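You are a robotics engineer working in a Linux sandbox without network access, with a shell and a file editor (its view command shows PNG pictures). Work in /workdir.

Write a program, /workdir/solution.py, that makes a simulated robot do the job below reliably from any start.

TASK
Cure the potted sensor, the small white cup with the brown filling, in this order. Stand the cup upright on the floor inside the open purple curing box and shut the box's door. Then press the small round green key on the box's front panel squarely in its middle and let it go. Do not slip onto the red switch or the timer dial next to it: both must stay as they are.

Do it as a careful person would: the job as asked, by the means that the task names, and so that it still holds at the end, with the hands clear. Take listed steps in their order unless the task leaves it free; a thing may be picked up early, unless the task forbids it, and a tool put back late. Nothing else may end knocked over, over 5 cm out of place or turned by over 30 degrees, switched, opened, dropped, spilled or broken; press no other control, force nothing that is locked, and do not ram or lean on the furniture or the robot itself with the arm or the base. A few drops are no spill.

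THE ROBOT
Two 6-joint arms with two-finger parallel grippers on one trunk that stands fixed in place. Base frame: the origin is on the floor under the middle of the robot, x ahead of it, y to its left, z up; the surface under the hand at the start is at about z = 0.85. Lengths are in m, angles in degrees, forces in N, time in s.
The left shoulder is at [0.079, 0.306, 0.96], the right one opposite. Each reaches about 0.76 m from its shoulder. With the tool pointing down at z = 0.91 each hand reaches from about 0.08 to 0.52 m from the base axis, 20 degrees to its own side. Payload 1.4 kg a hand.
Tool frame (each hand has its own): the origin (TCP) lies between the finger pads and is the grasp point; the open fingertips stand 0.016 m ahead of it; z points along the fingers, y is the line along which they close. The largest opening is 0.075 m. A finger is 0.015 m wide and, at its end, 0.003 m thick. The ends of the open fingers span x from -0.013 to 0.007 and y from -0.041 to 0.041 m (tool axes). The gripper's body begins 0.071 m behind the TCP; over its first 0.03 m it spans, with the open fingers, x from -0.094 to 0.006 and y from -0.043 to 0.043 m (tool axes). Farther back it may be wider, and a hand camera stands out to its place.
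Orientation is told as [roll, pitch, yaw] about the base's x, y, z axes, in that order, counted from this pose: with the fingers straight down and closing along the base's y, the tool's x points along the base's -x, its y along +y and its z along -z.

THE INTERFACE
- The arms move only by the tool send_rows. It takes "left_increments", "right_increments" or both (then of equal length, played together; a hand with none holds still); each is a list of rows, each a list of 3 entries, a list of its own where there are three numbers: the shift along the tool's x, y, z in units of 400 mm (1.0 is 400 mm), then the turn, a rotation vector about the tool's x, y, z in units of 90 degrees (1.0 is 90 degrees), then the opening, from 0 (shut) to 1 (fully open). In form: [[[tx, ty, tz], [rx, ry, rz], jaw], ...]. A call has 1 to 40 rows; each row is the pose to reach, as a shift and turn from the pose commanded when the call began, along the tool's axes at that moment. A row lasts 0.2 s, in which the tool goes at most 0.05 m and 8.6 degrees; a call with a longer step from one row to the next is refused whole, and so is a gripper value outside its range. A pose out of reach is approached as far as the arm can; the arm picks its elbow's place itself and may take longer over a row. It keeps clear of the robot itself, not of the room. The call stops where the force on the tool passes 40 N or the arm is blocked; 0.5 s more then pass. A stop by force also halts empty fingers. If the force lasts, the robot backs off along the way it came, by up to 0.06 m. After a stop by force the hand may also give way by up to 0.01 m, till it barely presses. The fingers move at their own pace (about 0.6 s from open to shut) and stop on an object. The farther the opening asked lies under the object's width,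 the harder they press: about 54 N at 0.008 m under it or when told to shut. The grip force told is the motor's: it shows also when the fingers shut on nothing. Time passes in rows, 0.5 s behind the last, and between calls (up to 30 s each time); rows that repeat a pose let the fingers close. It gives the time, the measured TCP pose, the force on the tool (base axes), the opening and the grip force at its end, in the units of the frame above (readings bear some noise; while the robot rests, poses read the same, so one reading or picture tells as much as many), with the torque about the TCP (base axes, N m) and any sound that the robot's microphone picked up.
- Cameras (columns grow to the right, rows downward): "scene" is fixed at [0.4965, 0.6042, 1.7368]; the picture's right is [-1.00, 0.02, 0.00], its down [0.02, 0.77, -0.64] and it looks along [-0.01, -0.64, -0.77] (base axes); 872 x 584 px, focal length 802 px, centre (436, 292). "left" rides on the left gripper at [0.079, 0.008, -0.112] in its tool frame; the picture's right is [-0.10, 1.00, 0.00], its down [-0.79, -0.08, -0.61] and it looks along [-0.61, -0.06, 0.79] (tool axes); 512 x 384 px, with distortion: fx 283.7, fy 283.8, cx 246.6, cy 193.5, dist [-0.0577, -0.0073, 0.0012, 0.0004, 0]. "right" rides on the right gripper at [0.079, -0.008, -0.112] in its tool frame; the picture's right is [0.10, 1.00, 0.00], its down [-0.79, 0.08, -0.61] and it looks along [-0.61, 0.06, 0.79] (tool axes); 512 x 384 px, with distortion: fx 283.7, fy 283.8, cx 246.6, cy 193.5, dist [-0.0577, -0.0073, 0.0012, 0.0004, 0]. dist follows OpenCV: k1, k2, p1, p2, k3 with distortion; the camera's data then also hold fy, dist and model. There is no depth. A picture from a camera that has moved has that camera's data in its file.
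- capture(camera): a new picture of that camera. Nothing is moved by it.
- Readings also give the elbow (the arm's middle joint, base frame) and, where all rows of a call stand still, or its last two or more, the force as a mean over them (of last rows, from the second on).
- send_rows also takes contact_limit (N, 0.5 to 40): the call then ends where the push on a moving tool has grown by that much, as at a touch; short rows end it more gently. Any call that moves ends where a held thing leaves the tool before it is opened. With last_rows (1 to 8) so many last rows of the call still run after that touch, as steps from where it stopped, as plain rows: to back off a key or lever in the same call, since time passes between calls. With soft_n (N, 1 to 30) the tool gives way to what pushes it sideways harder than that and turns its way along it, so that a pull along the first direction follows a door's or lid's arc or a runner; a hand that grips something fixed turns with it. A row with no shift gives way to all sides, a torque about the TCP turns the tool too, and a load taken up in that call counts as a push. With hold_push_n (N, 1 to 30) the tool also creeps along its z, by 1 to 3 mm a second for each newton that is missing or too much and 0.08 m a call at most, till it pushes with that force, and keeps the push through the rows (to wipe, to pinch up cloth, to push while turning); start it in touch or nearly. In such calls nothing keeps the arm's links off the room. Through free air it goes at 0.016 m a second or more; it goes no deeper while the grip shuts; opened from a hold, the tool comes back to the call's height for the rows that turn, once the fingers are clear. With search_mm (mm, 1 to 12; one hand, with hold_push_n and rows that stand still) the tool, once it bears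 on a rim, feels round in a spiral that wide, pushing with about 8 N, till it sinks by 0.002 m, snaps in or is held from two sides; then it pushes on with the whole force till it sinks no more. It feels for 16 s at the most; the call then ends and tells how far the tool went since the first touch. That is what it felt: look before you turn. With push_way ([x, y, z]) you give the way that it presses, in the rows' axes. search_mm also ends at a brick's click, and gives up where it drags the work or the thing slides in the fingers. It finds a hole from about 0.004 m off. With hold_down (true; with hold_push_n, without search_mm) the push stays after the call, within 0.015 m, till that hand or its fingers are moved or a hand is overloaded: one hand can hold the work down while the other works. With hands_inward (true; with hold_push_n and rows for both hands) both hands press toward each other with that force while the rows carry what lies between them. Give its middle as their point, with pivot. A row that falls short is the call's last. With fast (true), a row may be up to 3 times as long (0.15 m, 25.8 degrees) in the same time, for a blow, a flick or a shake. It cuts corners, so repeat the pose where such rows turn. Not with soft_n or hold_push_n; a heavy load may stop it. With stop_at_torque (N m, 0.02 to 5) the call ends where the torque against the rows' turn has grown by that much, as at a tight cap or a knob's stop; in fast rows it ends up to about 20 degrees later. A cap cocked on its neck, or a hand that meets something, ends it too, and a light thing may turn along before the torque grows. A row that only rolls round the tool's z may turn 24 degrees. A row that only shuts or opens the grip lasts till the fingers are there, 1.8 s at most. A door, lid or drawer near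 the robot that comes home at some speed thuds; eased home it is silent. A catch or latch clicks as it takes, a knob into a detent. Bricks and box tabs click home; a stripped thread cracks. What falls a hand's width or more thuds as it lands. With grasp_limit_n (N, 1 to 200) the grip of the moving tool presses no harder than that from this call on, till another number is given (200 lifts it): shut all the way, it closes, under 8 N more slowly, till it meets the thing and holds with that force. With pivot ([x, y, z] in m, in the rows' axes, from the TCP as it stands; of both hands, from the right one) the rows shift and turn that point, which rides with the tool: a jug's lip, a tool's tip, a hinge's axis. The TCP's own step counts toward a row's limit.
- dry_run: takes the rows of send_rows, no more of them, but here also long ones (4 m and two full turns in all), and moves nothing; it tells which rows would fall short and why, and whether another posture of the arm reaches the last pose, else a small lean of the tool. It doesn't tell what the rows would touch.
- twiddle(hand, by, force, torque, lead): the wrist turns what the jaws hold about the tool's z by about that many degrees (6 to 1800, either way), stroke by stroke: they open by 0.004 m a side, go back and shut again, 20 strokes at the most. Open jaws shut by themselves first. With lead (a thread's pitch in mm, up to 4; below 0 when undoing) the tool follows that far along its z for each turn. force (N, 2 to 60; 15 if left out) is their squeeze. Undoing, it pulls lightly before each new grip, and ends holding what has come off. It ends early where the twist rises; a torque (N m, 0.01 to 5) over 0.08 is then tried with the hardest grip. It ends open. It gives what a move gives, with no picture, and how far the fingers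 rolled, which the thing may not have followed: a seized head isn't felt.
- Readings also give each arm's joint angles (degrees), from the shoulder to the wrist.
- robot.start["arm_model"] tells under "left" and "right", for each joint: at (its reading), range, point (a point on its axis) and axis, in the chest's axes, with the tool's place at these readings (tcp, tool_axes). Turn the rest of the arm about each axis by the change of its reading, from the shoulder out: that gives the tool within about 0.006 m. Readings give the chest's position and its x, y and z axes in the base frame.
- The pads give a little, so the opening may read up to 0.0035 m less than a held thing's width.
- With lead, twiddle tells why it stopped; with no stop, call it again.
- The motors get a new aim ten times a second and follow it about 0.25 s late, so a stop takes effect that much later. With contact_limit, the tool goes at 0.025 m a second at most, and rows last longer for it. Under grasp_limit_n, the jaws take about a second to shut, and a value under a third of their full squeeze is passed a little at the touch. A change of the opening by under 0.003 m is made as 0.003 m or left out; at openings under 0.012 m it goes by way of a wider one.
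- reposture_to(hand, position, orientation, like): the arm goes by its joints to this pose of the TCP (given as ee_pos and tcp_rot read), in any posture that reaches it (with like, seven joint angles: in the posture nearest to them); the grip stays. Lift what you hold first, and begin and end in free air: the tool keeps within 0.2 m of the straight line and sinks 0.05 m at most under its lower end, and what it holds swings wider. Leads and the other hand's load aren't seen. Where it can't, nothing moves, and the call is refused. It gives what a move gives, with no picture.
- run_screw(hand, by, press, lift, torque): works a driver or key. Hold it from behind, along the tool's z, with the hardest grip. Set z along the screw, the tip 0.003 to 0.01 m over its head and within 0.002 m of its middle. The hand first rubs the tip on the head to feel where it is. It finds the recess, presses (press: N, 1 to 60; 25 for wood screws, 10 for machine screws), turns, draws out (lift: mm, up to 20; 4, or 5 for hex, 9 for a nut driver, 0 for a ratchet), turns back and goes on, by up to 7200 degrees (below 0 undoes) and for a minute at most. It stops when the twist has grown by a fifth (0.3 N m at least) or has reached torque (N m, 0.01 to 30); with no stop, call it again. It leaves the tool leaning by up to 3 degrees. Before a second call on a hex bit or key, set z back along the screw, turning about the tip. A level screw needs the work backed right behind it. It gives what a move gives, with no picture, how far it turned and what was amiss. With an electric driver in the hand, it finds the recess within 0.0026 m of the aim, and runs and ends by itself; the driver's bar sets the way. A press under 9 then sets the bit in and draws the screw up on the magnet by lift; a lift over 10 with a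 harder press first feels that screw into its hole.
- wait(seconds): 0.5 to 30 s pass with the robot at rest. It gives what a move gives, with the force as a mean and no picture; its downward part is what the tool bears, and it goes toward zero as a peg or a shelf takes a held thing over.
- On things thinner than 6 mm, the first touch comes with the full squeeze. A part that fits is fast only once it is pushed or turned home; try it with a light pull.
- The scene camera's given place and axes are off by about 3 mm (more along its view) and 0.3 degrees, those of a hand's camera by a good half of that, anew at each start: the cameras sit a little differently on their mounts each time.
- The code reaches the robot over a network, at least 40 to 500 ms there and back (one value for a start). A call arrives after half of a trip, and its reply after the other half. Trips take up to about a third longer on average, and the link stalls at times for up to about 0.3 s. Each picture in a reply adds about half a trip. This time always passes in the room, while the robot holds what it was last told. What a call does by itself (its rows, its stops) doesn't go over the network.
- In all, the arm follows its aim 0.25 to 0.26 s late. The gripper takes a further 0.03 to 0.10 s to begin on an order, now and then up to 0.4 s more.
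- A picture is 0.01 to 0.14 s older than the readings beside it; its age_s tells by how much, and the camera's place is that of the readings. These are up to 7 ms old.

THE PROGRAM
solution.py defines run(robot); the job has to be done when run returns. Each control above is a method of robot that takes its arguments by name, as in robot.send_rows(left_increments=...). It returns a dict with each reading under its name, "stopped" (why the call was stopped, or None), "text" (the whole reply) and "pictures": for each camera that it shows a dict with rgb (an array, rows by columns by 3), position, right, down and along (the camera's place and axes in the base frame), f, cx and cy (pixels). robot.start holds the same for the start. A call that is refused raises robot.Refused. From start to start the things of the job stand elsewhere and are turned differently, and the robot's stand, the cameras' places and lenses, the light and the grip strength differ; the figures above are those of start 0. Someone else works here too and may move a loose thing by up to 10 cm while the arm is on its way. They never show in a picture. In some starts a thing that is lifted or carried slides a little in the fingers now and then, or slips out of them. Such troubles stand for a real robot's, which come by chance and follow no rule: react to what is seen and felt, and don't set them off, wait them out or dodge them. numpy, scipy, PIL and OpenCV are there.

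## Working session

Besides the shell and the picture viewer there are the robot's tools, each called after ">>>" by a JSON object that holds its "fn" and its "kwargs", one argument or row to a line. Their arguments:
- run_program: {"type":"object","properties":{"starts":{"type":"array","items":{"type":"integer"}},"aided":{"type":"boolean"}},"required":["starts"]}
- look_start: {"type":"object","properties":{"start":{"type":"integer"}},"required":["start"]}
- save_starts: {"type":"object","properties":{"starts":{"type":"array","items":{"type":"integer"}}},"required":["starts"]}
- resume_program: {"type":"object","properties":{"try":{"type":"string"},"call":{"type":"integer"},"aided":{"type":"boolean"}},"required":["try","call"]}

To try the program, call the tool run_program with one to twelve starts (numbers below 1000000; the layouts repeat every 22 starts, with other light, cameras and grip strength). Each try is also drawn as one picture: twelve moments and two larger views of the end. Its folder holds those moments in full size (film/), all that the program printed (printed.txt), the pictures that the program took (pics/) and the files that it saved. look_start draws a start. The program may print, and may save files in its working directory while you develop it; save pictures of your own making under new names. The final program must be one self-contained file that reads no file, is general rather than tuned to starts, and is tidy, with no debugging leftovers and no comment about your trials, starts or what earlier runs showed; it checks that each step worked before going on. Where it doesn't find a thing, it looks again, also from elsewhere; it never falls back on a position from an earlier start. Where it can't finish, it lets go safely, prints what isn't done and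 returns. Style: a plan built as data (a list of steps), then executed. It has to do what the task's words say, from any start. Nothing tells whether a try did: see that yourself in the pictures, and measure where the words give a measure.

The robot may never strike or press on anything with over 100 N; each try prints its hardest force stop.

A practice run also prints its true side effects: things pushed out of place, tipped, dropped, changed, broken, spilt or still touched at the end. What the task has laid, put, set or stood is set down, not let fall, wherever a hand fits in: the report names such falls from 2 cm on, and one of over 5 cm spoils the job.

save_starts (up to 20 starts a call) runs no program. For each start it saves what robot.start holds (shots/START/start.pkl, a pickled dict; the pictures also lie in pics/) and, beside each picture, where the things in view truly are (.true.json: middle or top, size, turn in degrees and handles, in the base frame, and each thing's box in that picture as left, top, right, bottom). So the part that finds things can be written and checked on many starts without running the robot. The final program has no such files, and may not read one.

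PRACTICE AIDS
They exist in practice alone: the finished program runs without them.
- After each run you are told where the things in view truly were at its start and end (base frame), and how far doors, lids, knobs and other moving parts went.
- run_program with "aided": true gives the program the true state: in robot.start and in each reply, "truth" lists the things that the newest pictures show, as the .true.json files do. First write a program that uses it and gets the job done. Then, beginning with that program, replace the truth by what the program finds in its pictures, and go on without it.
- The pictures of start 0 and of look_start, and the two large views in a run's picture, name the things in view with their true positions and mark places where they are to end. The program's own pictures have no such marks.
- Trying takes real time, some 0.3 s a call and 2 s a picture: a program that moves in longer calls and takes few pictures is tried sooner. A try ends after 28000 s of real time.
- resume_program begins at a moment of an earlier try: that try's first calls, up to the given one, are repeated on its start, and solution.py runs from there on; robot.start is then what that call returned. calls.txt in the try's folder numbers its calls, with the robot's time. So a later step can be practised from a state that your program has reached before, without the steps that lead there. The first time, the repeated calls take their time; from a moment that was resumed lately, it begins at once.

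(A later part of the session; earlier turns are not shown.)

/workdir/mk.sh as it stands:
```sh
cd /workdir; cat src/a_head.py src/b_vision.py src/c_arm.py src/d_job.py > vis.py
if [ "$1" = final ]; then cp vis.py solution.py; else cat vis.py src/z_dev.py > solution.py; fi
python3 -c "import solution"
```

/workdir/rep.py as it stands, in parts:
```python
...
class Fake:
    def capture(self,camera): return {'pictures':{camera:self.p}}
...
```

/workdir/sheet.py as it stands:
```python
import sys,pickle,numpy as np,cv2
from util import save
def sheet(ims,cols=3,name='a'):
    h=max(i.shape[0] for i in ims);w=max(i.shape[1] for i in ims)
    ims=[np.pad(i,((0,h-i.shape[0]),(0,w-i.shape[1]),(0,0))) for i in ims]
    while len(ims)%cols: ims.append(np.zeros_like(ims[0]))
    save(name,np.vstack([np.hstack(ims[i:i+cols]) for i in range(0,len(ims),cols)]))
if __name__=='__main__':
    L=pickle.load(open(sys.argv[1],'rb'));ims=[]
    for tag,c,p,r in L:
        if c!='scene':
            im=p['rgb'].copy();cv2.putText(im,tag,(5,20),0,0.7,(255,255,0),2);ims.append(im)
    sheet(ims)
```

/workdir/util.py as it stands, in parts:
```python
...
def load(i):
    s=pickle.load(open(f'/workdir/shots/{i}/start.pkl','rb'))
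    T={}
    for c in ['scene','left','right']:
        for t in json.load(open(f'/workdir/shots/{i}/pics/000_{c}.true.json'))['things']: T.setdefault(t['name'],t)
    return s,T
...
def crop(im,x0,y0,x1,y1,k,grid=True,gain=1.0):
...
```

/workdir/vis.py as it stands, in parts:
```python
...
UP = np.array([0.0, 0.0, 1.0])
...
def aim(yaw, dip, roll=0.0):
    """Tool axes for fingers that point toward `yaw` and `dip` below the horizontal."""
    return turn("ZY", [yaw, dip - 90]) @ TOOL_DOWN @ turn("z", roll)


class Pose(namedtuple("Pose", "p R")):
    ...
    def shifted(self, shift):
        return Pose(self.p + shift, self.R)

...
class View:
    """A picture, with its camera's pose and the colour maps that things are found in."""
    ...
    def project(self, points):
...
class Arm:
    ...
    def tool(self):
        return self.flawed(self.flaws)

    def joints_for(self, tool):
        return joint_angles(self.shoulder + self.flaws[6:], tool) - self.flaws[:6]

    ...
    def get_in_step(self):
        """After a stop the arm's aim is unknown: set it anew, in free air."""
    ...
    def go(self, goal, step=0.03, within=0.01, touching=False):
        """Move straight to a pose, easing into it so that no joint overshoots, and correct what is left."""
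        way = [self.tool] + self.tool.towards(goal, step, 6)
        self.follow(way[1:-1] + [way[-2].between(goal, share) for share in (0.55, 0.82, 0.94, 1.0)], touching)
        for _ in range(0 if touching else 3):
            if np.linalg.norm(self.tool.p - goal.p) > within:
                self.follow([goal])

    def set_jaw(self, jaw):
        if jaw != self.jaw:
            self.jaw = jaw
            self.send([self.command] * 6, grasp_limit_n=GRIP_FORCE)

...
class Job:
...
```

>>> {"fn": "run_program", "kwargs": {
  "starts": [52,53,54,55,56,57,58,59]
}}

```text
start 52: the program ran to its end; ended at 178 s after 95 calls; force stops 0; side effects: none; picture: runs/014_start52/film.png
truly, at the start (base frame, m): potted sensor cup middle [0.623, -0.345, 0.873], turned -121.0 degrees; curing box door middle [0.504, 0.143, 0.976], turned to 90.0 degrees (shut 0.0, open 110.0); curing box start key middle [0.63, -0.177, 0.912], slid to -0.0 (shut 0.0, open 0.003); curing box power switch middle [0.628, -0.13, 0.912], turned to 7.0 degrees (shut -7.0, open 7.0); curing box timer dial middle [0.619, -0.155, 0.978], turned to 20.0 degrees (shut -70.0, open 70.0); loaded board middle [0.48, 0.27, 0.851], turned -90.0 degrees; lacquered board middle [0.47, -0.2, 0.856], turned -90.0 degrees; reflow oven start key middle [0.568, 0.43, 1.03], slid to -0.0 (shut 0.0, open 0.003); reflow oven drawer middle [0.621, 0.56, 0.909], slid to 0.0 (shut 0.0, open 0.23); vacuum chamber lid middle [0.718, -0.57, 0.97], turned to -0.0 degrees (shut 0.0, open 100.0)
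truly, at the end (base frame, m): curing box door middle [0.639, 0.022, 0.976], turned to 0.0 degrees (shut 0.0, open 110.0); curing box start key middle [0.63, -0.177, 0.912], slid to -0.0 (shut 0.0, open 0.003); curing box power switch middle [0.628, -0.13, 0.912], turned to 7.0 degrees (shut -7.0, open 7.0); curing box timer dial middle [0.619, -0.155, 0.978], turned to 20.0 degrees (shut -70.0, open 70.0); reflow oven start key middle [0.568, 0.43, 1.03], slid to -0.0 (shut 0.0, open 0.003); loaded board middle [0.48, 0.27, 0.851], turned -90.0 degrees; lacquered board middle [0.47, -0.2, 0.856], turned -90.0 degrees; reflow oven drawer middle [0.621, 0.56, 0.909], slid to 0.0 (shut 0.0, open 0.23)
truly, parts that move: curing box door turns from 0 (shut) to 110 (open) degrees: 90 at the start, -0 to 90 on the way, 0 at the end; curing box start key slides from 0 (shut) to 3 (open) mm: -0 at the start, -0 to 3 on the way, -0 at the end; curing box power switch turns from -7 (shut) to 7 (open) degrees: 7 at the start, 7 to 7 on the way, 7 at the end; curing box timer dial turns from -70 (shut) to 70 (open) degrees: 20 at the start, 20 to 20 on the way, 20 at the end; reflow oven start key slides from 0 (shut) to 3 (open) mm: -0 at the start, -0 to -0 on the way, -0 at the end; reflow oven drawer slides from 0 (shut) to 230 (open) mm: 0 at the start, 0 to 0 on the way, 0 at the end; vacuum chamber lid turns from 0 (shut) to 100 (open) degrees: -0 at the start, -0 to -0 on the way, -0 at the end; reflow oven profile dial turns from -70 (shut) to 70 (open) degrees: -70 at the start, -70 to -70 on the way, -70 at the end
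The cup is in the shut box, and the start key was pressed.

start 53: the program ran to its end; ended at 180 s after 104 calls; force stops 0; side effects: none; picture: runs/014_start53/film.png
truly, at the start (base frame, m): potted sensor cup middle [0.446, -0.565, 0.873], turned -154.0 degrees; curing box door middle [0.669, -0.185, 0.976], turned to 90.0 degrees (shut 0.0, open 110.0); curing box start key middle [0.532, -0.5, 0.912], slid to -0.0 (shut 0.0, open 0.003); curing box power switch middle [0.564, -0.465, 0.912], turned to 7.0 degrees (shut -7.0, open 7.0); curing box timer dial middle [0.54, -0.476, 0.978], turned to 20.0 degrees (shut -70.0, open 70.0); vacuum chamber pump switch middle [0.114, -0.856, 0.91], turned to -7.0 degrees (shut -7.0, open 7.0); vacuum chamber lid middle [0.317, -0.84, 0.97], turned to -0.0 degrees (shut 0.0, open 100.0); lacquered board middle [0.403, -0.403, 0.856], turned -135.0 degrees; power boards drawer middle [0.182, -0.861, 0.665], slid to 0.0 (shut 0.0, open 0.425); vacuum chamber middle [0.245, -0.902, 0.944], turned -135.0 degrees; vacuum chamber vent valve middle [0.106, -0.955, 1.046], turned to 0.0 degrees (shut 0.0, open 90.0); scrap drawer middle [0.182, -0.861, 0.5], slid to 0.0 (shut 0.0, open 0.425)
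truly, at the end (base frame, m): curing box door middle [0.68, -0.366, 0.976], turned to 0.0 degrees (shut 0.0, open 110.0); curing box start key middle [0.532, -0.5, 0.912], slid to -0.0 (shut 0.0, open 0.003); curing box power switch middle [0.564, -0.465, 0.912], turned to 7.0 degrees (shut -7.0, open 7.0); curing box timer dial middle [0.54, -0.476, 0.978], turned to 20.0 degrees (shut -70.0, open 70.0); lacquered board middle [0.403, -0.403, 0.856], turned -135.0 degrees; vacuum chamber lid middle [0.317, -0.84, 0.97], turned to -0.0 degrees (shut 0.0, open 100.0); vacuum chamber pump switch middle [0.114, -0.856, 0.91], turned to -7.0 degrees (shut -7.0, open 7.0)
truly, parts that move: curing box door turns from 0 (shut) to 110 (open) degrees: 90 at the start, 0 to 90 on the way, 0 at the end; curing box start key slides from 0 (shut) to 3 (open) mm: -0 at the start, -0 to 3 on the way, -0 at the end; curing box power switch turns from -7 (shut) to 7 (open) degrees: 7 at the start, 7 to 7 on the way, 7 at the end; curing box timer dial turns from -70 (shut) to 70 (open) degrees: 20 at the start, 20 to 20 on the way, 20 at the end; vacuum chamber pump switch turns from -7 (shut) to 7 (open) degrees: -7 at the start, -7 to -7 on the way, -7 at the end; vacuum chamber lid turns from 0 (shut) to 100 (open) degrees: -0 at the start, -0 to -0 on the way, -0 at the end; power boards drawer slides from 0 (shut) to 425 (open) mm: 0 at the start, 0 to 0 on the way, 0 at the end; vacuum chamber vent valve turns from 0 (shut) to 90 (open) degrees: 0 at the start, 0 to 0 on the way, 0 at the end
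The cup is in the shut box, and the start key was pressed.

start 54: the program ran to its end; ended at 195 s after 106 calls; force stops 0; side effects: none; picture: runs/014_start54/film.png
truly, at the start (base frame, m): potted sensor cup middle [0.462, -0.449, 0.873], turned -67.0 degrees; curing box floor top [0.76, 0.018, 0.885], turned -90.0 degrees; curing box door middle [0.504, 0.143, 0.976], turned to 90.0 degrees (shut 0.0, open 110.0); curing box start key middle [0.63, -0.177, 0.912], slid to -0.0 (shut 0.0, open 0.003); curing box power switch middle [0.628, -0.13, 0.912], turned to 7.0 degrees (shut -7.0, open 7.0); curing box timer dial middle [0.619, -0.155, 0.978], turned to 20.0 degrees (shut -70.0, open 70.0); loaded board middle [0.48, 0.27, 0.851], turned -90.0 degrees; reflow oven start key middle [0.568, 0.43, 1.03], slid to -0.0 (shut 0.0, open 0.003); reflow oven profile dial middle [0.557, 0.51, 1.015], turned to -70.0 degrees (shut -70.0, open 70.0); vacuum chamber pump switch middle [0.586, -0.725, 0.91], turned to -7.0 degrees (shut -7.0, open 7.0); reflow oven drawer middle [0.621, 0.56, 0.909], slid to 0.0 (shut 0.0, open 0.23); lacquered board middle [0.47, -0.2, 0.856], turned -90.0 degrees; power boards drawer middle [0.638, -0.68, 0.665], slid to 0.0 (shut 0.0, open 0.425); vacuum chamber lid middle [0.718, -0.57, 0.97], turned to -0.0 degrees (shut 0.0, open 100.0)
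truly, at the end (base frame, m): curing box door middle [0.639, 0.022, 0.976], turned to 0.0 degrees (shut 0.0, open 110.0); curing box start key middle [0.63, -0.177, 0.912], slid to -0.0 (shut 0.0, open 0.003); curing box power switch middle [0.628, -0.13, 0.912], turned to 7.0 degrees (shut -7.0, open 7.0); curing box timer dial middle [0.619, -0.155, 0.978], turned to 20.0 degrees (shut -70.0, open 70.0); reflow oven profile dial middle [0.557, 0.51, 1.015], turned to -70.0 degrees (shut -70.0, open 70.0); reflow oven start key middle [0.568, 0.43, 1.03], slid to -0.0 (shut 0.0, open 0.003); loaded board middle [0.48, 0.27, 0.851], turned -90.0 degrees; lacquered board middle [0.47, -0.2, 0.856], turned -90.0 degrees
truly, parts that move: curing box door turns from 0 (shut) to 110 (open) degrees: 90 at the start, -0 to 90 on the way, 0 at the end; curing box start key slides from 0 (shut) to 3 (open) mm: -0 at the start, -0 to 3 on the way, -0 at the end; curing box power switch turns from -7 (shut) to 7 (open) degrees: 7 at the start, 7 to 7 on the way, 7 at the end; curing box timer dial turns from -70 (shut) to 70 (open) degrees: 20 at the start, 20 to 20 on the way, 20 at the end; reflow oven start key slides from 0 (shut) to 3 (open) mm: -0 at the start, -0 to -0 on the way, -0 at the end; reflow oven profile dial turns from -70 (shut) to 70 (open) degrees: -70 at the start, -70 to -70 on the way, -70 at the end; vacuum chamber pump switch turns from -7 (shut) to 7 (open) degrees: -7 at the start, -7 to -7 on the way, -7 at the end; reflow oven drawer slides from 0 (shut) to 230 (open) mm: 0 at the start, 0 to 0 on the way, 0 at the end
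Trouble: the cup is not in the hand
The cup is in the shut box, and the start key was pressed.

start 55: the program ran to its end; ended at 205 s after 105 calls; force stops 0; side effects: none; picture: runs/014_start55/film.png
truly, at the start (base frame, m): potted sensor cup middle [0.609, -0.298, 0.873], turned -107.0 degrees; curing box floor top [0.76, 0.018, 0.885], turned -90.0 degrees; curing box door middle [0.504, 0.143, 0.976], turned to 90.0 degrees (shut 0.0, open 110.0); curing box start key middle [0.63, -0.177, 0.912], slid to -0.0 (shut 0.0, open 0.003); curing box power switch middle [0.628, -0.13, 0.912], turned to 7.0 degrees (shut -7.0, open 7.0); curing box timer dial middle [0.619, -0.155, 0.978], turned to 20.0 degrees (shut -70.0, open 70.0); loaded board middle [0.48, 0.27, 0.851], turned -90.0 degrees; lacquered board middle [0.47, -0.2, 0.856], turned -90.0 degrees; reflow oven drawer middle [0.621, 0.56, 0.909], slid to 0.0 (shut 0.0, open 0.23); vacuum chamber lid middle [0.718, -0.57, 0.97], turned to -0.0 degrees (shut 0.0, open 100.0)
truly, at the end (base frame, m): curing box door middle [0.639, 0.022, 0.976], turned to 0.0 degrees (shut 0.0, open 110.0); curing box start key middle [0.63, -0.177, 0.912], slid to -0.0 (shut 0.0, open 0.003); curing box timer dial middle [0.619, -0.155, 0.978], turned to 20.0 degrees (shut -70.0, open 70.0); lacquered board middle [0.47, -0.2, 0.856], turned -90.0 degrees
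truly, parts that move: curing box door turns from 0 (shut) to 110 (open) degrees: 90 at the start, -0 to 90 on the way, 0 at the end; curing box start key slides from 0 (shut) to 3 (open) mm: -0 at the start, -0 to 3 on the way, -0 at the end; curing box power switch turns from -7 (shut) to 7 (open) degrees: 7 at the start, 7 to 7 on the way, 7 at the end; curing box timer dial turns from -70 (shut) to 70 (open) degrees: 20 at the start, 20 to 20 on the way, 20 at the end; reflow oven drawer slides from 0 (shut) to 230 (open) mm: 0 at the start, 0 to 0 on the way, 0 at the end; vacuum chamber lid turns from 0 (shut) to 100 (open) degrees: -0 at the start, -0 to -0 on the way, -0 at the end; reflow oven start key slides from 0 (shut) to 3 (open) mm: -0 at the start, -0 to -0 on the way, -0 at the end; reflow oven profile dial turns from -70 (shut) to 70 (open) degrees: -70 at the start, -70 to -70 on the way, -70 at the end
Trouble: the cup is not in front of the hand
The cup is in the shut box, and the start key was pressed.

start 56: the program ran to its end; ended at 181 s after 99 calls; force stops 0; side effects: none; picture: runs/014_start56/film.png
truly, at the start (base frame, m): potted sensor cup middle [0.573, -0.296, 0.873], turned -27.0 degrees; curing box floor top [0.76, 0.018, 0.885], turned -90.0 degrees; curing box door middle [0.504, 0.143, 0.976], turned to 90.0 degrees (shut 0.0, open 110.0); curing box start key middle [0.63, -0.177, 0.912], slid to -0.0 (shut 0.0, open 0.003); curing box power switch middle [0.628, -0.13, 0.912], turned to 7.0 degrees (shut -7.0, open 7.0); curing box timer dial middle [0.619, -0.155, 0.978], turned to 20.0 degrees (shut -70.0, open 70.0); loaded board middle [0.48, 0.27, 0.851], turned -90.0 degrees; lacquered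 board middle [0.47, -0.2, 0.856], turned -90.0 degrees; reflow oven start key middle [0.568, 0.43, 1.03], slid to -0.0 (shut 0.0, open 0.003); reflow oven profile dial middle [0.557, 0.51, 1.015], turned to -70.0 degrees (shut -70.0, open 70.0); reflow oven drawer middle [0.621, 0.56, 0.909], slid to 0.0 (shut 0.0, open 0.23); vacuum chamber lid middle [0.718, -0.57, 0.97], turned to -0.0 degrees (shut 0.0, open 100.0)
truly, at the end (base frame, m): curing box door middle [0.639, 0.022, 0.976], turned to 0.0 degrees (shut 0.0, open 110.0); curing box start key middle [0.63, -0.177, 0.912], slid to -0.0 (shut 0.0, open 0.003); curing box power switch middle [0.628, -0.13, 0.912], turned to 7.0 degrees (shut -7.0, open 7.0); curing box timer dial middle [0.619, -0.155, 0.978], turned to 20.0 degrees (shut -70.0, open 70.0); reflow oven profile dial middle [0.557, 0.51, 1.015], turned to -70.0 degrees (shut -70.0, open 70.0); reflow oven start key middle [0.568, 0.43, 1.03], slid to -0.0 (shut 0.0, open 0.003); loaded board middle [0.48, 0.27, 0.851], turned -90.0 degrees; lacquered board middle [0.47, -0.2, 0.856], turned -90.0 degrees
truly, parts that move: curing box door turns from 0 (shut) to 110 (open) degrees: 90 at the start, 0 to 90 on the way, 0 at the end; curing box start key slides from 0 (shut) to 3 (open) mm: -0 at the start, -0 to 3 on the way, -0 at the end; curing box power switch turns from -7 (shut) to 7 (open) degrees: 7 at the start, 7 to 7 on the way, 7 at the end; curing box timer dial turns from -70 (shut) to 70 (open) degrees: 20 at the start, 20 to 20 on the way, 20 at the end; reflow oven start key slides from 0 (shut) to 3 (open) mm: -0 at the start, -0 to -0 on the way, -0 at the end; reflow oven profile dial turns from -70 (shut) to 70 (open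) degrees: -70 at the start, -70 to -70 on the way, -70 at the end; reflow oven drawer slides from 0 (shut) to 230 (open) mm: 0 at the start, 0 to 0 on the way, 0 at the end; vacuum chamber lid turns from 0 (shut) to 100 (open) degrees: -0 at the start, -0 to -0 on the way, -0 at the end
The cup is in the shut box, and the start key was pressed.

start 57: the program ran to its end; ended at 189 s after 106 calls; force stops 0; side effects: none; picture: runs/014_start57/film.png
truly, at the start (base frame, m): potted sensor cup middle [0.565, -0.27, 0.873], turned -45.0 degrees; curing box floor top [0.76, 0.018, 0.885], turned -90.0 degrees; curing box door middle [0.504, 0.143, 0.976], turned to 90.0 degrees (shut 0.0, open 110.0); curing box start key middle [0.63, -0.177, 0.912], slid to -0.0 (shut 0.0, open 0.003); curing box power switch middle [0.628, -0.13, 0.912], turned to 7.0 degrees (shut -7.0, open 7.0); curing box timer dial middle [0.619, -0.155, 0.978], turned to 20.0 degrees (shut -70.0, open 70.0); loaded board middle [0.48, 0.27, 0.851], turned -90.0 degrees; lacquered board middle [0.47, -0.2, 0.856], turned -90.0 degrees; reflow oven profile dial middle [0.557, 0.51, 1.015], turned to -70.0 degrees (shut -70.0, open 70.0); reflow oven drawer middle [0.621, 0.56, 0.909], slid to 0.0 (shut 0.0, open 0.23)
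truly, at the end (base frame, m): curing box door middle [0.639, 0.022, 0.976], turned to 0.0 degrees (shut 0.0, open 110.0); curing box start key middle [0.63, -0.177, 0.912], slid to -0.0 (shut 0.0, open 0.003); curing box power switch middle [0.628, -0.13, 0.912], turned to 7.0 degrees (shut -7.0, open 7.0); curing box timer dial middle [0.619, -0.155, 0.978], turned to 20.0 degrees (shut -70.0, open 70.0); reflow oven profile dial middle [0.557, 0.51, 1.015], turned to -70.0 degrees (shut -70.0, open 70.0); loaded board middle [0.48, 0.27, 0.851], turned -90.0 degrees; lacquered board middle [0.47, -0.2, 0.856], turned -90.0 degrees; reflow oven drawer middle [0.621, 0.56, 0.909], slid to 0.0 (shut 0.0, open 0.23)
truly, parts that move: curing box door turns from 0 (shut) to 110 (open) degrees: 90 at the start, -0 to 90 on the way, 0 at the end; curing box start key slides from 0 (shut) to 3 (open) mm: -0 at the start, -0 to 3 on the way, -0 at the end; curing box power switch turns from -7 (shut) to 7 (open) degrees: 7 at the start, 7 to 7 on the way, 7 at the end; curing box timer dial turns from -70 (shut) to 70 (open) degrees: 20 at the start, 20 to 20 on the way, 20 at the end; reflow oven profile dial turns from -70 (shut) to 70 (open) degrees: -70 at the start, -70 to -70 on the way, -70 at the end; reflow oven drawer slides from 0 (shut) to 230 (open) mm: 0 at the start, 0 to 0 on the way, 0 at the end; vacuum chamber lid turns from 0 (shut) to 100 (open) degrees: -0 at the start, -0 to -0 on the way, -0 at the end; reflow oven start key slides from 0 (shut) to 3 (open) mm: -0 at the start, -0 to -0 on the way, -0 at the end
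The cup is in the shut box, and the start key was pressed.

start 58: the program ran to its end; ended at 190 s after 100 calls; force stops 0; side effects: none; picture: runs/014_start58/film.png
truly, at the start (base frame, m): potted sensor cup middle [0.527, -0.238, 0.873], turned -48.0 degrees; curing box floor top [0.71, 0.068, 0.885], turned -90.0 degrees; curing box door middle [0.454, 0.193, 0.976], turned to 90.0 degrees (shut 0.0, open 110.0); curing box start key middle [0.58, -0.127, 0.912], slid to -0.0 (shut 0.0, open 0.003); curing box power switch middle [0.578, -0.08, 0.912], turned to 7.0 degrees (shut -7.0, open 7.0); curing box timer dial middle [0.569, -0.105, 0.978], turned to 20.0 degrees (shut -70.0, open 70.0); loaded board middle [0.43, 0.32, 0.851], turned -90.0 degrees; lacquered board middle [0.42, -0.15, 0.856], turned -90.0 degrees; reflow oven start key middle [0.518, 0.48, 1.03], slid to -0.0 (shut 0.0, open 0.003); reflow oven profile dial middle [0.507, 0.56, 1.015], turned to -70.0 degrees (shut -70.0, open 70.0); reflow oven drawer middle [0.571, 0.61, 0.909], slid to 0.0 (shut 0.0, open 0.23); vacuum chamber lid middle [0.668, -0.52, 0.97], turned to -0.0 degrees (shut 0.0, open 100.0); vacuum chamber pump switch middle [0.536, -0.675, 0.91], turned to -7.0 degrees (shut -7.0, open 7.0); power boards drawer middle [0.588, -0.63, 0.665], slid to 0.0 (shut 0.0, open 0.425); reflow oven middle [0.7, 0.61, 0.99], turned -90.0 degrees; uv curing box middle [0.721, 0.02, 0.97], turned -90.0 degrees
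truly, at the end (base frame, m): curing box door middle [0.589, 0.072, 0.976], turned to 0.0 degrees (shut 0.0, open 110.0); curing box start key middle [0.58, -0.127, 0.912], slid to -0.0 (shut 0.0, open 0.003); curing box power switch middle [0.578, -0.08, 0.912], turned to 7.0 degrees (shut -7.0, open 7.0); curing box timer dial middle [0.569, -0.105, 0.978], turned to 20.0 degrees (shut -70.0, open 70.0); reflow oven start key middle [0.518, 0.48, 1.03], slid to -0.0 (shut 0.0, open 0.003); reflow oven profile dial middle [0.507, 0.56, 1.015], turned to -70.0 degrees (shut -70.0, open 70.0); loaded board middle [0.43, 0.32, 0.851], turned -90.0 degrees; lacquered board middle [0.42, -0.15, 0.856], turned -90.0 degrees; vacuum chamber pump switch middle [0.536, -0.675, 0.91], turned to -7.0 degrees (shut -7.0, open 7.0); reflow oven drawer middle [0.571, 0.61, 0.909], slid to 0.0 (shut 0.0, open 0.23)
truly, parts that move: curing box door turns from 0 (shut) to 110 (open) degrees: 90 at the start, 0 to 90 on the way, 0 at the end; curing box start key slides from 0 (shut) to 3 (open) mm: -0 at the start, -0 to 3 on the way, -0 at the end; curing box power switch turns from -7 (shut) to 7 (open) degrees: 7 at the start, 7 to 7 on the way, 7 at the end; curing box timer dial turns from -70 (shut) to 70 (open) degrees: 20 at the start, 20 to 20 on the way, 20 at the end; reflow oven start key slides from 0 (shut) to 3 (open) mm: -0 at the start, -0 to -0 on the way, -0 at the end; reflow oven profile dial turns from -70 (shut) to 70 (open) degrees: -70 at the start, -70 to -70 on the way, -70 at the end; reflow oven drawer slides from 0 (shut) to 230 (open) mm: 0 at the start, 0 to 0 on the way, 0 at the end; vacuum chamber lid turns from 0 (shut) to 100 (open) degrees: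 -0 at the start, -0 to -0 on the way, -0 at the end
The cup is in the shut box, and the start key was pressed.

start 59: the program ran to its end; ended at 183 s after 101 calls; force stops 0; side effects: none; picture: runs/014_start59/film.png
truly, at the start (base frame, m): potted sensor cup middle [0.517, -0.27, 0.873], turned 174.0 degrees; curing box floor top [0.76, 0.118, 0.885], turned -90.0 degrees; curing box door middle [0.504, 0.243, 0.976], turned to 90.0 degrees (shut 0.0, open 110.0); curing box start key middle [0.63, -0.077, 0.912], slid to -0.0 (shut 0.0, open 0.003); curing box power switch middle [0.628, -0.03, 0.912], turned to 7.0 degrees (shut -7.0, open 7.0); curing box timer dial middle [0.619, -0.055, 0.978], turned to 20.0 degrees (shut -70.0, open 70.0); loaded board middle [0.48, 0.37, 0.851], turned -90.0 degrees; vacuum chamber pump switch middle [0.586, -0.625, 0.91], turned to -7.0 degrees (shut -7.0, open 7.0); reflow oven drawer middle [0.621, 0.66, 0.909], slid to 0.0 (shut 0.0, open 0.23); power boards drawer middle [0.638, -0.58, 0.665], slid to 0.0 (shut 0.0, open 0.425); vacuum chamber lid middle [0.718, -0.47, 0.97], turned to -0.0 degrees (shut 0.0, open 100.0); vacuum chamber vent valve middle [0.65, -0.7, 1.046], turned to 0.0 degrees (shut 0.0, open 90.0); vacuum chamber middle [0.711, -0.565, 0.944], turned -90.0 degrees; lacquered board middle [0.47, -0.1, 0.856], turned -90.0 degrees
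truly, at the end (base frame, m): curing box door middle [0.639, 0.122, 0.976], turned to 0.0 degrees (shut 0.0, open 110.0); curing box start key middle [0.63, -0.077, 0.912], slid to -0.0 (shut 0.0, open 0.003); curing box power switch middle [0.628, -0.03, 0.912], turned to 7.0 degrees (shut -7.0, open 7.0); curing box timer dial middle [0.619, -0.055, 0.978], turned to 20.0 degrees (shut -70.0, open 70.0); loaded board middle [0.48, 0.37, 0.851], turned -90.0 degrees; vacuum chamber pump switch middle [0.586, -0.625, 0.91], turned to -7.0 degrees (shut -7.0, open 7.0)
truly, parts that move: curing box door turns from 0 (shut) to 110 (open) degrees: 90 at the start, 0 to 90 on the way, 0 at the end; curing box start key slides from 0 (shut) to 3 (open) mm: -0 at the start, -0 to 3 on the way, -0 at the end; curing box power switch turns from -7 (shut) to 7 (open) degrees: 7 at the start, 7 to 7 on the way, 7 at the end; curing box timer dial turns from -70 (shut) to 70 (open) degrees: 20 at the start, 20 to 20 on the way, 20 at the end; vacuum chamber pump switch turns from -7 (shut) to 7 (open) degrees: -7 at the start, -7 to -7 on the way, -7 at the end; reflow oven drawer slides from 0 (shut) to 230 (open) mm: 0 at the start, 0 to 0 on the way, 0 at the end; power boards drawer slides from 0 (shut) to 425 (open) mm: 0 at the start, 0 to 0 on the way, 0 at the end; vacuum chamber lid turns from 0 (shut) to 100 (open) degrees: -0 at the start, -0 to -0 on the way, -0 at the end
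The cup is in the shut box, and the start key was pressed.
```

```bash
cd /workdir && for d in runs/014_*; do echo $d $(grep PRESSED $d/log.txt) $(grep -B8 "^shut_door" $d/log.txt | grep "Cup" | tail -1 | cut -c1-60) $(grep -c nudge $d/log.txt); done; python3 - <<'E'
import cv2,glob
from sheet import sheet
ims=[cv2.resize(cv2.imread(f)[:,:,::-1],(360,360)) for f in sorted(glob.glob('runs/014_*/press.png'))]
sheet(ims,4,'a')
E
```

```text
runs/014_start52 PRESSED tip [ -5.5 -326.3 63.2] placed True fit 19 Cup 91 0.86 at [ 68.7 -158.9 79.3] moved [-0.4 0
runs/014_start53 PRESSED tip [ -5.4 -327.2 64.1] placed True fit 19 Cup 92 0.87 at [ 66.5 -147.2 79.7] moved [-1. 0
runs/014_start54 PRESSED tip [ -5.5 -326.1 61.6] placed True fit 23 Cup 77 0.73 at [ 68.3 -170.1 81. ] moved [-3. 0
runs/014_start55 PRESSED tip [ -2.5 -327.6 58.9] placed True fit 23 Cup 80 0.75 at [ 64.7 -172. 80.1] moved [-2. 0
runs/014_start56 PRESSED tip [ -5.5 -325.9 64.6] placed True fit 19 Cup 95 0.90 at [ 67.1 -159.5 79.1] moved [ 0.5 0
runs/014_start57 PRESSED tip [ -5.9 -325. 63.3] placed True fit 19 Cup 84 0.79 at [ 61.5 -164.1 80.1] moved [-0.8 0
runs/014_start58 PRESSED tip [ -1.2 -327.5 61.1] placed True fit 19 Cup 100 0.94 at [ 73.1 -151.5 79.4] moved [-0.5 0
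runs/014_start59 PRESSED tip [ -2.7 -323.8 64.5] placed True fit 21 Cup 81 0.76 at [ 70.1 -179. 81.1] moved [-2.5 0
```

View /workdir/v/a.png

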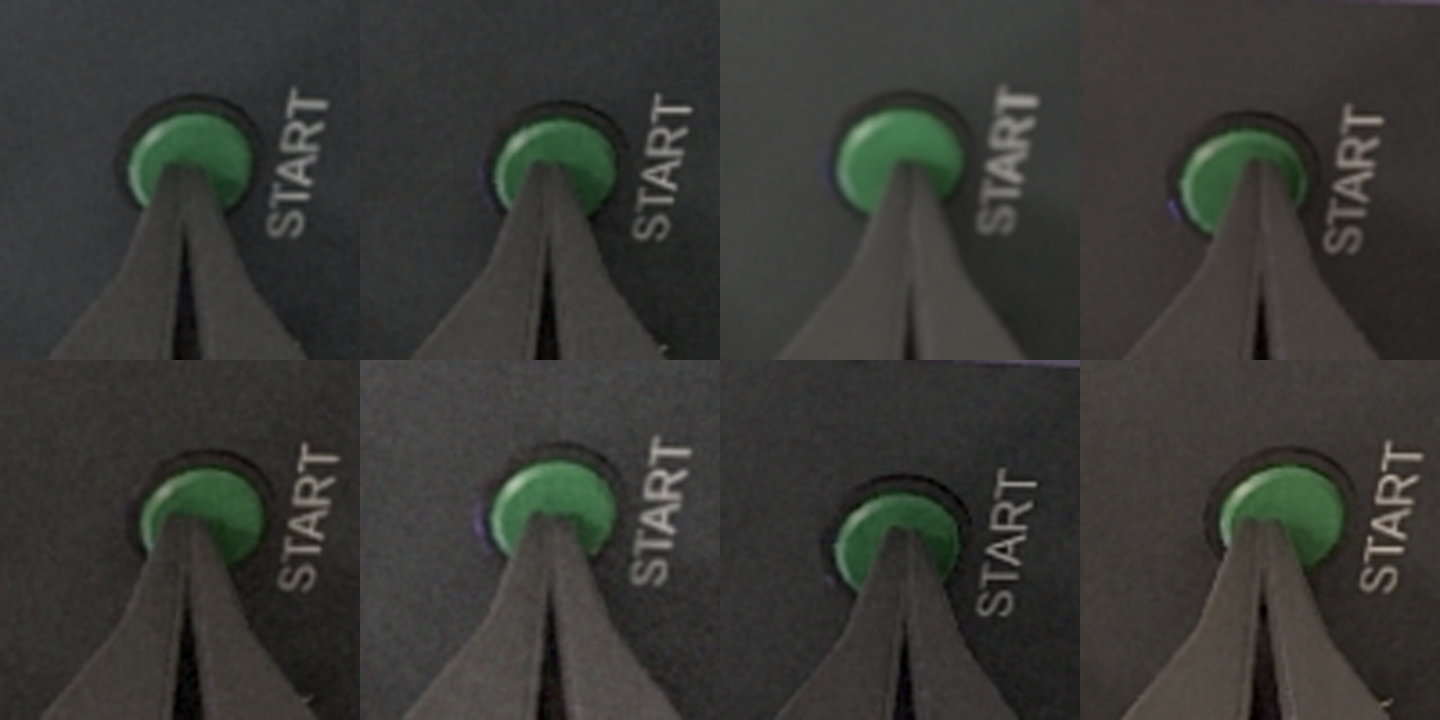

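```bash
cd /workdir && for s in 55 59 56; do echo == $s; grep -A100 "^press_key" runs/014_start$s/log.txt | grep -vE "display|heard" | cut -c1-135 | sed 's/door .*//' | head -32 | sed -n '5,/PRESSED/p'; done
```

```text
== 55
  r - 5 to [ -61.8 -324.5   64.2] err [ 1.3 -0.2  2.9] 0.5 F [-4.2 -0.8  2.8] o 0.0 bend 108 
  fit 27  Box 323 0.98 shift [ 0.7  0.2 -0.6] rot [-0.1  0.1 -0. ] 
     flaws [ 1.   0.3 -0.1 -2.7 -1.4 -1.7 -5.9  3.3 -1.6] tool [ -59.8 -324.4   66.5]
   key [  -6.  -326.9   61.8]
  r - 6 to [ -41.8 -324.4   64. ] err [-1.   0.6  1.2] 0.2 F [-3.8 -0.1  2.3] o 0.0 bend 103 
  r - 1 to [ -41.8 -324.4   64. ] err [ 0.5 -0.2  0.1] 0.2 F [-3.7 -0.3  1.4] o 0.0 bend 103 
  fit 28  Box 283 0.98 shift [ 0.  -0.3  0.2] rot [-0.   0.1  0. ] 
     flaws [ 1.   0.4 -0.1 -2.6 -1.4 -1.7 -5.9  3.1 -1.4] tool [ -41.3 -324.8   64.3]
  r - 5 to [ -30.8 -324.4   64. ] err [-0.2 -0.4  0.4] 0.3 F [-3.7 -1.3  1.7] o 0.0 bend 100 
  fit 29  Box 265 0.97 shift [-0.1 -0.1 -0.3] rot [ 0.  0. -0.] 
     flaws [ 1.   0.3 -0.  -2.6 -1.4 -1.7 -5.9  3.1 -1.5] tool [ -31.1 -324.9   64.2]
push_until_click t=190
  r T 1 to [ -22.8 -324.4   64. ] err [ 0.2 -0.1 -0.1] 0.3 F [-3.7 -1.8  2.5] o 0.0 bend 98 
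  r T 1 to [ -20.8 -324.4   64. ] err [-0.6 -0.5 -2.7] 0.2 F [-8.1 -3.1  3.5] o 0.0 bend 98 
  r T 1 to [ -18.8 -324.4   64. ] err [-1.8 -0.6 -2.5] 0.1 F [-5.1 -1.7  2.1] o 0.0 bend 98 
  r T 1 to [ -16.8 -324.4   64. ] err [-1.9 -0.4 -2.6] 0.2 F [-6.2 -1.2  2. ] o 0.0 bend 97 CLICK
  r T 1 to [ -14.8 -324.4   64. ] err [-3.2 -0.2 -2.8] 0.4 F [-10.5  -0.9   2.5] o 0.0 bend 97 CLICK
  fit 30  Box 233 0.97 shift [-0.3 -0.4 -0. ] rot [-0.  -0.  -0.1] 
     flaws [ 1.   0.3 -0.  -2.6 -1.5 -1.7 -6.1  3.1 -1.5] tool [ -18.4 -325.    61.2]
   PRESSED tip [  -2.5 -327.6   58.9] placed True
== 59
  r - 6 to [ -61.8 -324.5   64.2] err [-1.   1.6  0.1] 0.4 F [-4.6 -2.4  0.3] o 0.0 bend 97 
  fit 25  Box 333 0.96 shift [0.4 1.2 0.1] rot [0.  0.3 0.1] 
     flaws [ 0.2 -0.3  0.4  1.  -0.7 -1.4 -2.4 -1.3 -0.7] tool [ -62.5 -321.7   64.4]
   key [  -6.  -326.8   62. ]
  r - 6 to [ -41.8 -324.3   64.2] err [-0.   0.6  1.5] 0.1 F [-4.7 -2.9  1.7] o 0.0 bend 93 
  r - 1 to [ -41.8 -324.3   64.2] err [-0.1 -0.4 -1.8] 0.0 F [ 0.3 -0.2  1.3] o 0.0 bend 93 
  r - 1 to [ -41.8 -324.3   64.2] err [-0.4  0.5  0.7] 0.2 F [ 3.4  1.6 -4.6] o 0.0 bend 93 
  fit 26  Box 288 0.97 shift [ 0.5 -0.8 -1.5] rot [-0.1  0.2 -0.1] 
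     flaws [ 0.2 -0.3  0.5  1.2 -0.7 -1.4 -1.9 -1.4 -0.8] tool [ -41.7 -324.6   63.4]
  r - 5 to [ -30.8 -324.3   64.2] err [0.3 0.5 2.5] 0.7 F [-4.  -2.   1.7] o 0.0 bend 90 
  r - 1 to [ -30.8 -324.3   64.2] err [-1.  -0.8 -1.6] 0.2 F [0.2 0.7 1.4] o 0.0 bend 90 
  r - 1 to [ -30.8 -324.3   64.2] err [-0.1 -0.4 -2.4] 0.6 F [-3.6 -2.   0. ] o 0.0 bend 90 
  r - 1 to [ -30.8 -324.3   64.2] err [-0.7  1.5  0.5] 0.2 F [-3.6 -1.9  1.4] o 0.0 bend 90 
  fit 27  Box 272 0.95 shift [ 1.  -1.3  0.9] rot [ 0.1 -0.1 -0.1] 
     flaws [ 0.  -0.3  0.4  1.1 -0.7 -1.3 -1.6 -1.8 -0.7] tool [ -30.6 -324.1   65.6]
push_until_click t=171
  r T 1 to [ -22.8 -324.3   64.2] err [-0.1  2.   4.2] 0.7 F [-2.3 -1.1  2.4] o 0.0 bend 88 
  r T 1 to [ -20.8 -324.3   64.2] err [-0.1  0.3  1.8] 0.4 F [-5.  -2.2  1.6] o 0.0 bend 87 
  r T 1 to [ -18.8 -324.3   64.2] err [-1.2  0.3  1.8] 0.4 F [-4.3 -2.9  2.3] o 0.0 bend 87 
  r T 1 to [ -16.8 -324.3   64.2] err [-1.6  0.6  2. ] 0.4 F [-8.5 -4.3  2.1] o 0.0 bend 87 CLICK
  r T 1 to [ -14.8 -324.3   64.2] err [-2.6  0.5  1.9] 0.5 F [-9.9 -4.2  1.8] o 0.0 bend 86 CLICK
  fit 28  Box 255 0.94 shift [-1.2  2.6  0.6] rot [ 0.  -0.2  0.1] 
     flaws [ 0.3 -0.3  0.4  1.  -0.8 -1.4 -2.  -0.9 -0.8] tool [ -18.6 -321.2   66.7]
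   PRESSED tip [  -2.7 -323.8   64.5] placed True
== 56
  r - 6 to [ -61.8 -324.5   64.2] err [0.8 0.7 3.5] 0.5 F [-2.6 -1.   2.7] o 0.0 bend 111 
  fit 23  Box 330 0.99 shift [0.8 0.7 0.4] rot [-0.1  0.1  0. ] 
     flaws [ 0.8 -0.3  0.1  1.  -2.1 -2.7  2.   5.1  1.6] tool [ -60.2 -323.1   68.1]
   key [  -6.  -326.8   61.9]
  r - 6 to [ -41.8 -324.3   64.1] err [-0.6 -1.2 -0.9] 0.2 F [-4.1 -1.2  2.2] o 0.0 bend 107 
  r - 1 to [ -41.8 -324.3   64.1] err [-0.2  0.2  0.9] 0.3 F [-3.1 -1.7  1.9] o 0.0 bend 106 
  fit 24  Box 285 0.98 shift [ 0.9 -2.3  0.1] rot [ 0.   0.1 -0.2] 
     flaws [ 0.6 -0.3  0.   1.1 -2.1 -2.7  2.5  4.4  1.8] tool [ -41.1 -326.4   65.1]
  r - 5 to [ -30.8 -324.3   64.1] err [-0.1  0.4  0. ] 0.2 F [-3.9 -1.1  1.5] o 0.0 bend 104 
  fit 25  Box 270 0.95 shift [-0.7  2.7 -0.4] rot [0.  0.1 0.2] 
     flaws [ 0.8 -0.3  0.   1.2 -2.1 -2.6  2.3  5.4  1.8] tool [ -31.6 -321.2   63.7]
  r - 4 to [ -28.8 -324.3   64.1] err [ 0.7  0.5 -0.9] 0.3 F [-3.7 -0.8  1.3] o 0.0 bend 103 
  r - 1 to [ -28.8 -324.3   64.1] err [-0.5  1.4 -1.3] 0.4 F [ 2.3  0.9 -4.8] o 0.0 bend 103 
  r - 1 to [ -28.8 -324.3   64.1] err [ 0.1 -0.7 -0.4] 0.1 F [ 2.4  1.4 -3.5] o 0.0 bend 103 
  fit 26  Box 260 0.96 shift [ 0.2 -0.2 -0.9] rot [-0.1  0.1  0.1] 
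     flaws [ 0.8 -0.4  0.   1.2 -2.  -2.7  2.5  5.3  1.7] tool [ -28.6 -325.2   62.8]
  r - 4 to [ -26.8 -324.3   64.1] err [-0.4 -0.  -0.5] 0.3 F [-3.1 -0.7  0.4] o 0.0 bend 103 
  fit 27  Box 264 0.96 shift [ 0.1 -0.3  0.4] rot [ 0.  -0.1 -0.1] 
     flaws [ 0.7 -0.4  0.   1.1 -2.1 -2.7  2.6  5.2  1.6] tool [ -27.1 -324.7   64. ]
push_until_click t=168
  r T 1 to [ -22.8 -324.3   64.1] err [-0.8  0.5  2.1] 0.4 F [-3.5 -1.5  1.8] o 0.0 bend 102 
  r T 1 to [ -20.8 -324.3   64.1] err [-1.4  0.6  1.9] 0.3 F [-5.4 -0.7  2.7] o 0.0 bend 102 
  r T 1 to [ -18.8 -324.3   64.1] err [-2.3  0.5  2.3] 0.3 F [-6.4 -1.4  2. ] o 0.0 bend 101 CLICK
  r T 1 to [ -16.8 -324.3   64.1] err [-3.8  0.5  2.1] 0.3 F [-8.9 -1.9  2.9] o 0.0 bend 101 CLICK
  fit 28  Box 260 0.96 shift [-0.7  0.6  0.6] rot [ 0.1 -0.1 -0.1] 
     flaws [ 0.8 -0.3  0.   1.  -2.3 -2.7  2.1  5.6  1.6] tool [ -21.3 -323.3   66.8]
   PRESSED tip [  -5.5 -325.9   64.6] placed True
```

```bash
cd /workdir && cp vis.py solution.py && cat >> solution.py <<'E'

def run(robot):
    import pickle
    j = Job(robot); arm = j.arms[1]; cam = View(robot.start["pictures"]["scene"]).camera
    arm.set_jaw(0.0); arm.go(arm.tool.shifted(0.2 * UP)); arm.get_in_step()
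    out = []
    for roll in (-50, 40):
        goal = Pose(cam.p + 0.5 * cam.R[:, 2], aim(0, 0, roll))
        print(np.round(arm.joints_for(goal)), goal.R[:, 1] @ cam.R[:, 2])
        arm.go(goal)
        out.append((robot.capture(camera="scene")["pictures"]["scene"], tuple(arm.tool)))
    pickle.dump(out, open("f.pkl", "wb"))
E
```

```text
(no output)
```

>>> {"fn": "run_program", "kwargs": {
  "starts": [0],
  "aided": true
}}

```text
start 0: the program ran to its end; ended at 18 s after 16 calls; force stops 0; side effects: none; picture: runs/015_start0/film.png
truly, at the start (base frame, m): potted sensor cup middle [0.587, -0.198, 0.873], turned 60.0 degrees; curing box door middle [0.504, 0.243, 0.976], turned to 90.0 degrees (shut 0.0, open 110.0); curing box start key middle [0.63, -0.077, 0.912], slid to -0.0 (shut 0.0, open 0.003); curing box power switch middle [0.628, -0.03, 0.912], turned to 7.0 degrees (shut -7.0, open 7.0); curing box timer dial middle [0.619, -0.055, 0.978], turned to 20.0 degrees (shut -70.0, open 70.0); loaded board middle [0.48, 0.37, 0.851], turned -90.0 degrees; lacquered board middle [0.47, -0.1, 0.856], turned -90.0 degrees; reflow oven drawer middle [0.621, 0.66, 0.909], slid to 0.0 (shut 0.0, open 0.23); vacuum chamber lid middle [0.718, -0.47, 0.97], turned to -0.0 degrees (shut 0.0, open 100.0); vacuum chamber pump switch middle [0.586, -0.625, 0.91], turned to -7.0 degrees (shut -7.0, open 7.0); power boards drawer middle [0.638, -0.58, 0.665], slid to 0.0 (shut 0.0, open 0.425)
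truly, at the end (base frame, m): potted sensor cup middle [0.587, -0.198, 0.873], turned 60.0 degrees; curing box door middle [0.504, 0.243, 0.976], turned to 90.0 degrees (shut 0.0, open 110.0); curing box start key middle [0.63, -0.077, 0.912], slid to -0.0 (shut 0.0, open 0.003); curing box power switch middle [0.628, -0.03, 0.912], turned to 7.0 degrees (shut -7.0, open 7.0); curing box timer dial middle [0.619, -0.055, 0.978], turned to 20.0 degrees (shut -70.0, open 70.0); loaded board middle [0.48, 0.37, 0.851], turned -90.0 degrees; lacquered board middle [0.47, -0.1, 0.856], turned -90.0 degrees; vacuum chamber lid middle [0.718, -0.47, 0.97], turned to -0.0 degrees (shut 0.0, open 100.0); reflow oven drawer middle [0.621, 0.66, 0.909], slid to 0.0 (shut 0.0, open 0.23); vacuum chamber pump switch middle [0.586, -0.625, 0.91], turned to -7.0 degrees (shut -7.0, open 7.0); power boards drawer middle [0.638, -0.58, 0.665], slid to 0.0 (shut 0.0, open 0.425)
truly, parts that move: curing box door turns from 0 (shut) to 110 (open) degrees: 90 at the start, 90 to 90 on the way, 90 at the end; curing box start key slides from 0 (shut) to 3 (open) mm: -0 at the start, -0 to -0 on the way, -0 at the end; curing box power switch turns from -7 (shut) to 7 (open) degrees: 7 at the start, 7 to 7 on the way, 7 at the end; curing box timer dial turns from -70 (shut) to 70 (open) degrees: 20 at the start, 20 to 20 on the way, 20 at the end; reflow oven drawer slides from 0 (shut) to 230 (open) mm: 0 at the start, 0 to 0 on the way, 0 at the end; vacuum chamber lid turns from 0 (shut) to 100 (open) degrees: -0 at the start, -0 to -0 on the way, -0 at the end; vacuum chamber pump switch turns from -7 (shut) to 7 (open) degrees: -7 at the start, -7 to -7 on the way, -7 at the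 end; power boards drawer slides from 0 (shut) to 425 (open) mm: 0 at the start, 0 to 0 on the way, 0 at the end
[  4.  96.  57.  38.  -4. -50.] 0.18213276665652672
[-9. 94. 55. 40.  9. 40.] -0.983181353541042
```

```bash
cd /workdir && sh mk.sh && python3 - <<'E'
from util import *
from vis import *
from sheet import sheet
ims=[]
for pic,t in pickle.load(open('runs/015_start0/f.pkl','rb')):
    v=View(pic);t=Pose(*t);u=v.project(t.p).astype(int);print(u,np.linalg.norm(t.p-v.camera.p),v.lens[0,0],v.camera.R.T@t.R)
    ims.append(crop(pic['rgb'],u[0]-60,u[1]-50,u[0]+60,u[1]+70,6,gain=1.6))
sheet(ims,2,'a')
E
```

```text
[571 641] 0.7572042458940651 802.3 [[ 0.99787659  0.05484908 -0.03512669]
 [-0.02216866  0.79311958  0.60866237]
 [ 0.06124424 -0.60659122  0.7926514 ]]Traceback (most recent call last):
  File "<stdin>", line 7, in <module>
  File "/workdir/util.py", line 18, in crop
    c=cv2.resize(im[y0:y1,x0:x1],None,fx=k,fy=k,interpolation=cv2.INTER_CUBIC).astype(float)
      ~~~~~~~~~~^^^^^^^^^^^^^^^^^^^^^^^^^^^^^^^^^^^^^^^^^^^^^^^^^^^^^^^^^^^^^^
cv2.error: OpenCV(4.12.0) /io/opencv/modules/imgproc/src/resize.cpp:4208: error: (-215:Assertion failed) !ssize.empty() in function 'resize'
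```

View /workdir/v/a.png

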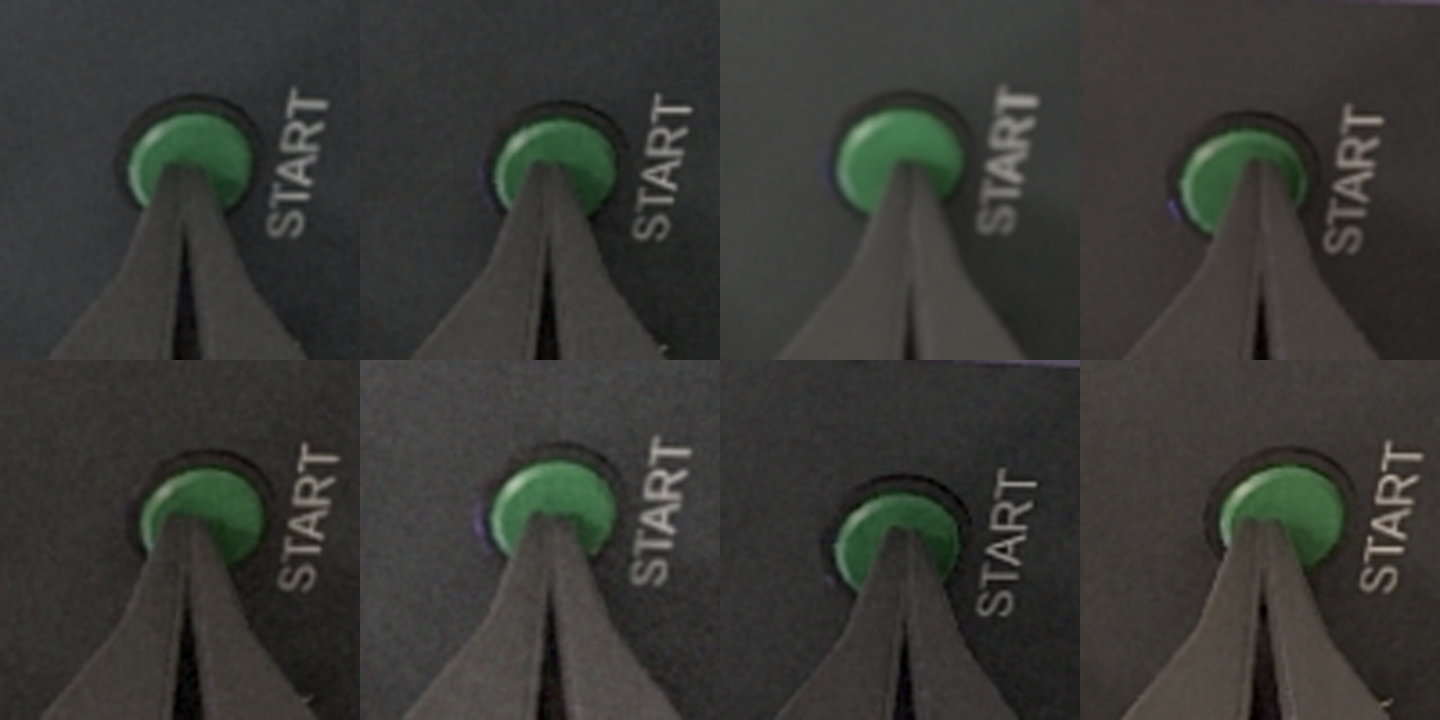

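```bash
cd /workdir && cut -c1-200 runs/015_start0/calls.txt; python3 - <<'E'
from util import *
from vis import *
for pic,t in pickle.load(open('runs/015_start0/f.pkl','rb')):
    print(t[0],pic['position'],pic['along'])
E
```

```text
1 6.3 s send_rows
2 7.9 s send_rows
3 8.7 s send_rows
4 9.6 s send_rows
5 10.4 s send_rows
6 11.2 s reposture_to
7 12.1 s send_rows
8 12.9 s send_rows
9 13.7 s send_rows
10 14.5 s send_rows
11 14.7 s capture
12 15.6 s send_rows
13 16.4 s send_rows
14 17.3 s send_rows
15 18.2 s send_rows
16 18.3 s capture
[0.3762 0.4005 1.0175] [0.4965 0.6042 1.7368] [-0.0135 -0.6361 -0.7715]
[0.3732 0.4052 1.018 ] [0.4965 0.6042 1.7368] [-0.0135 -0.6361 -0.7715]
```

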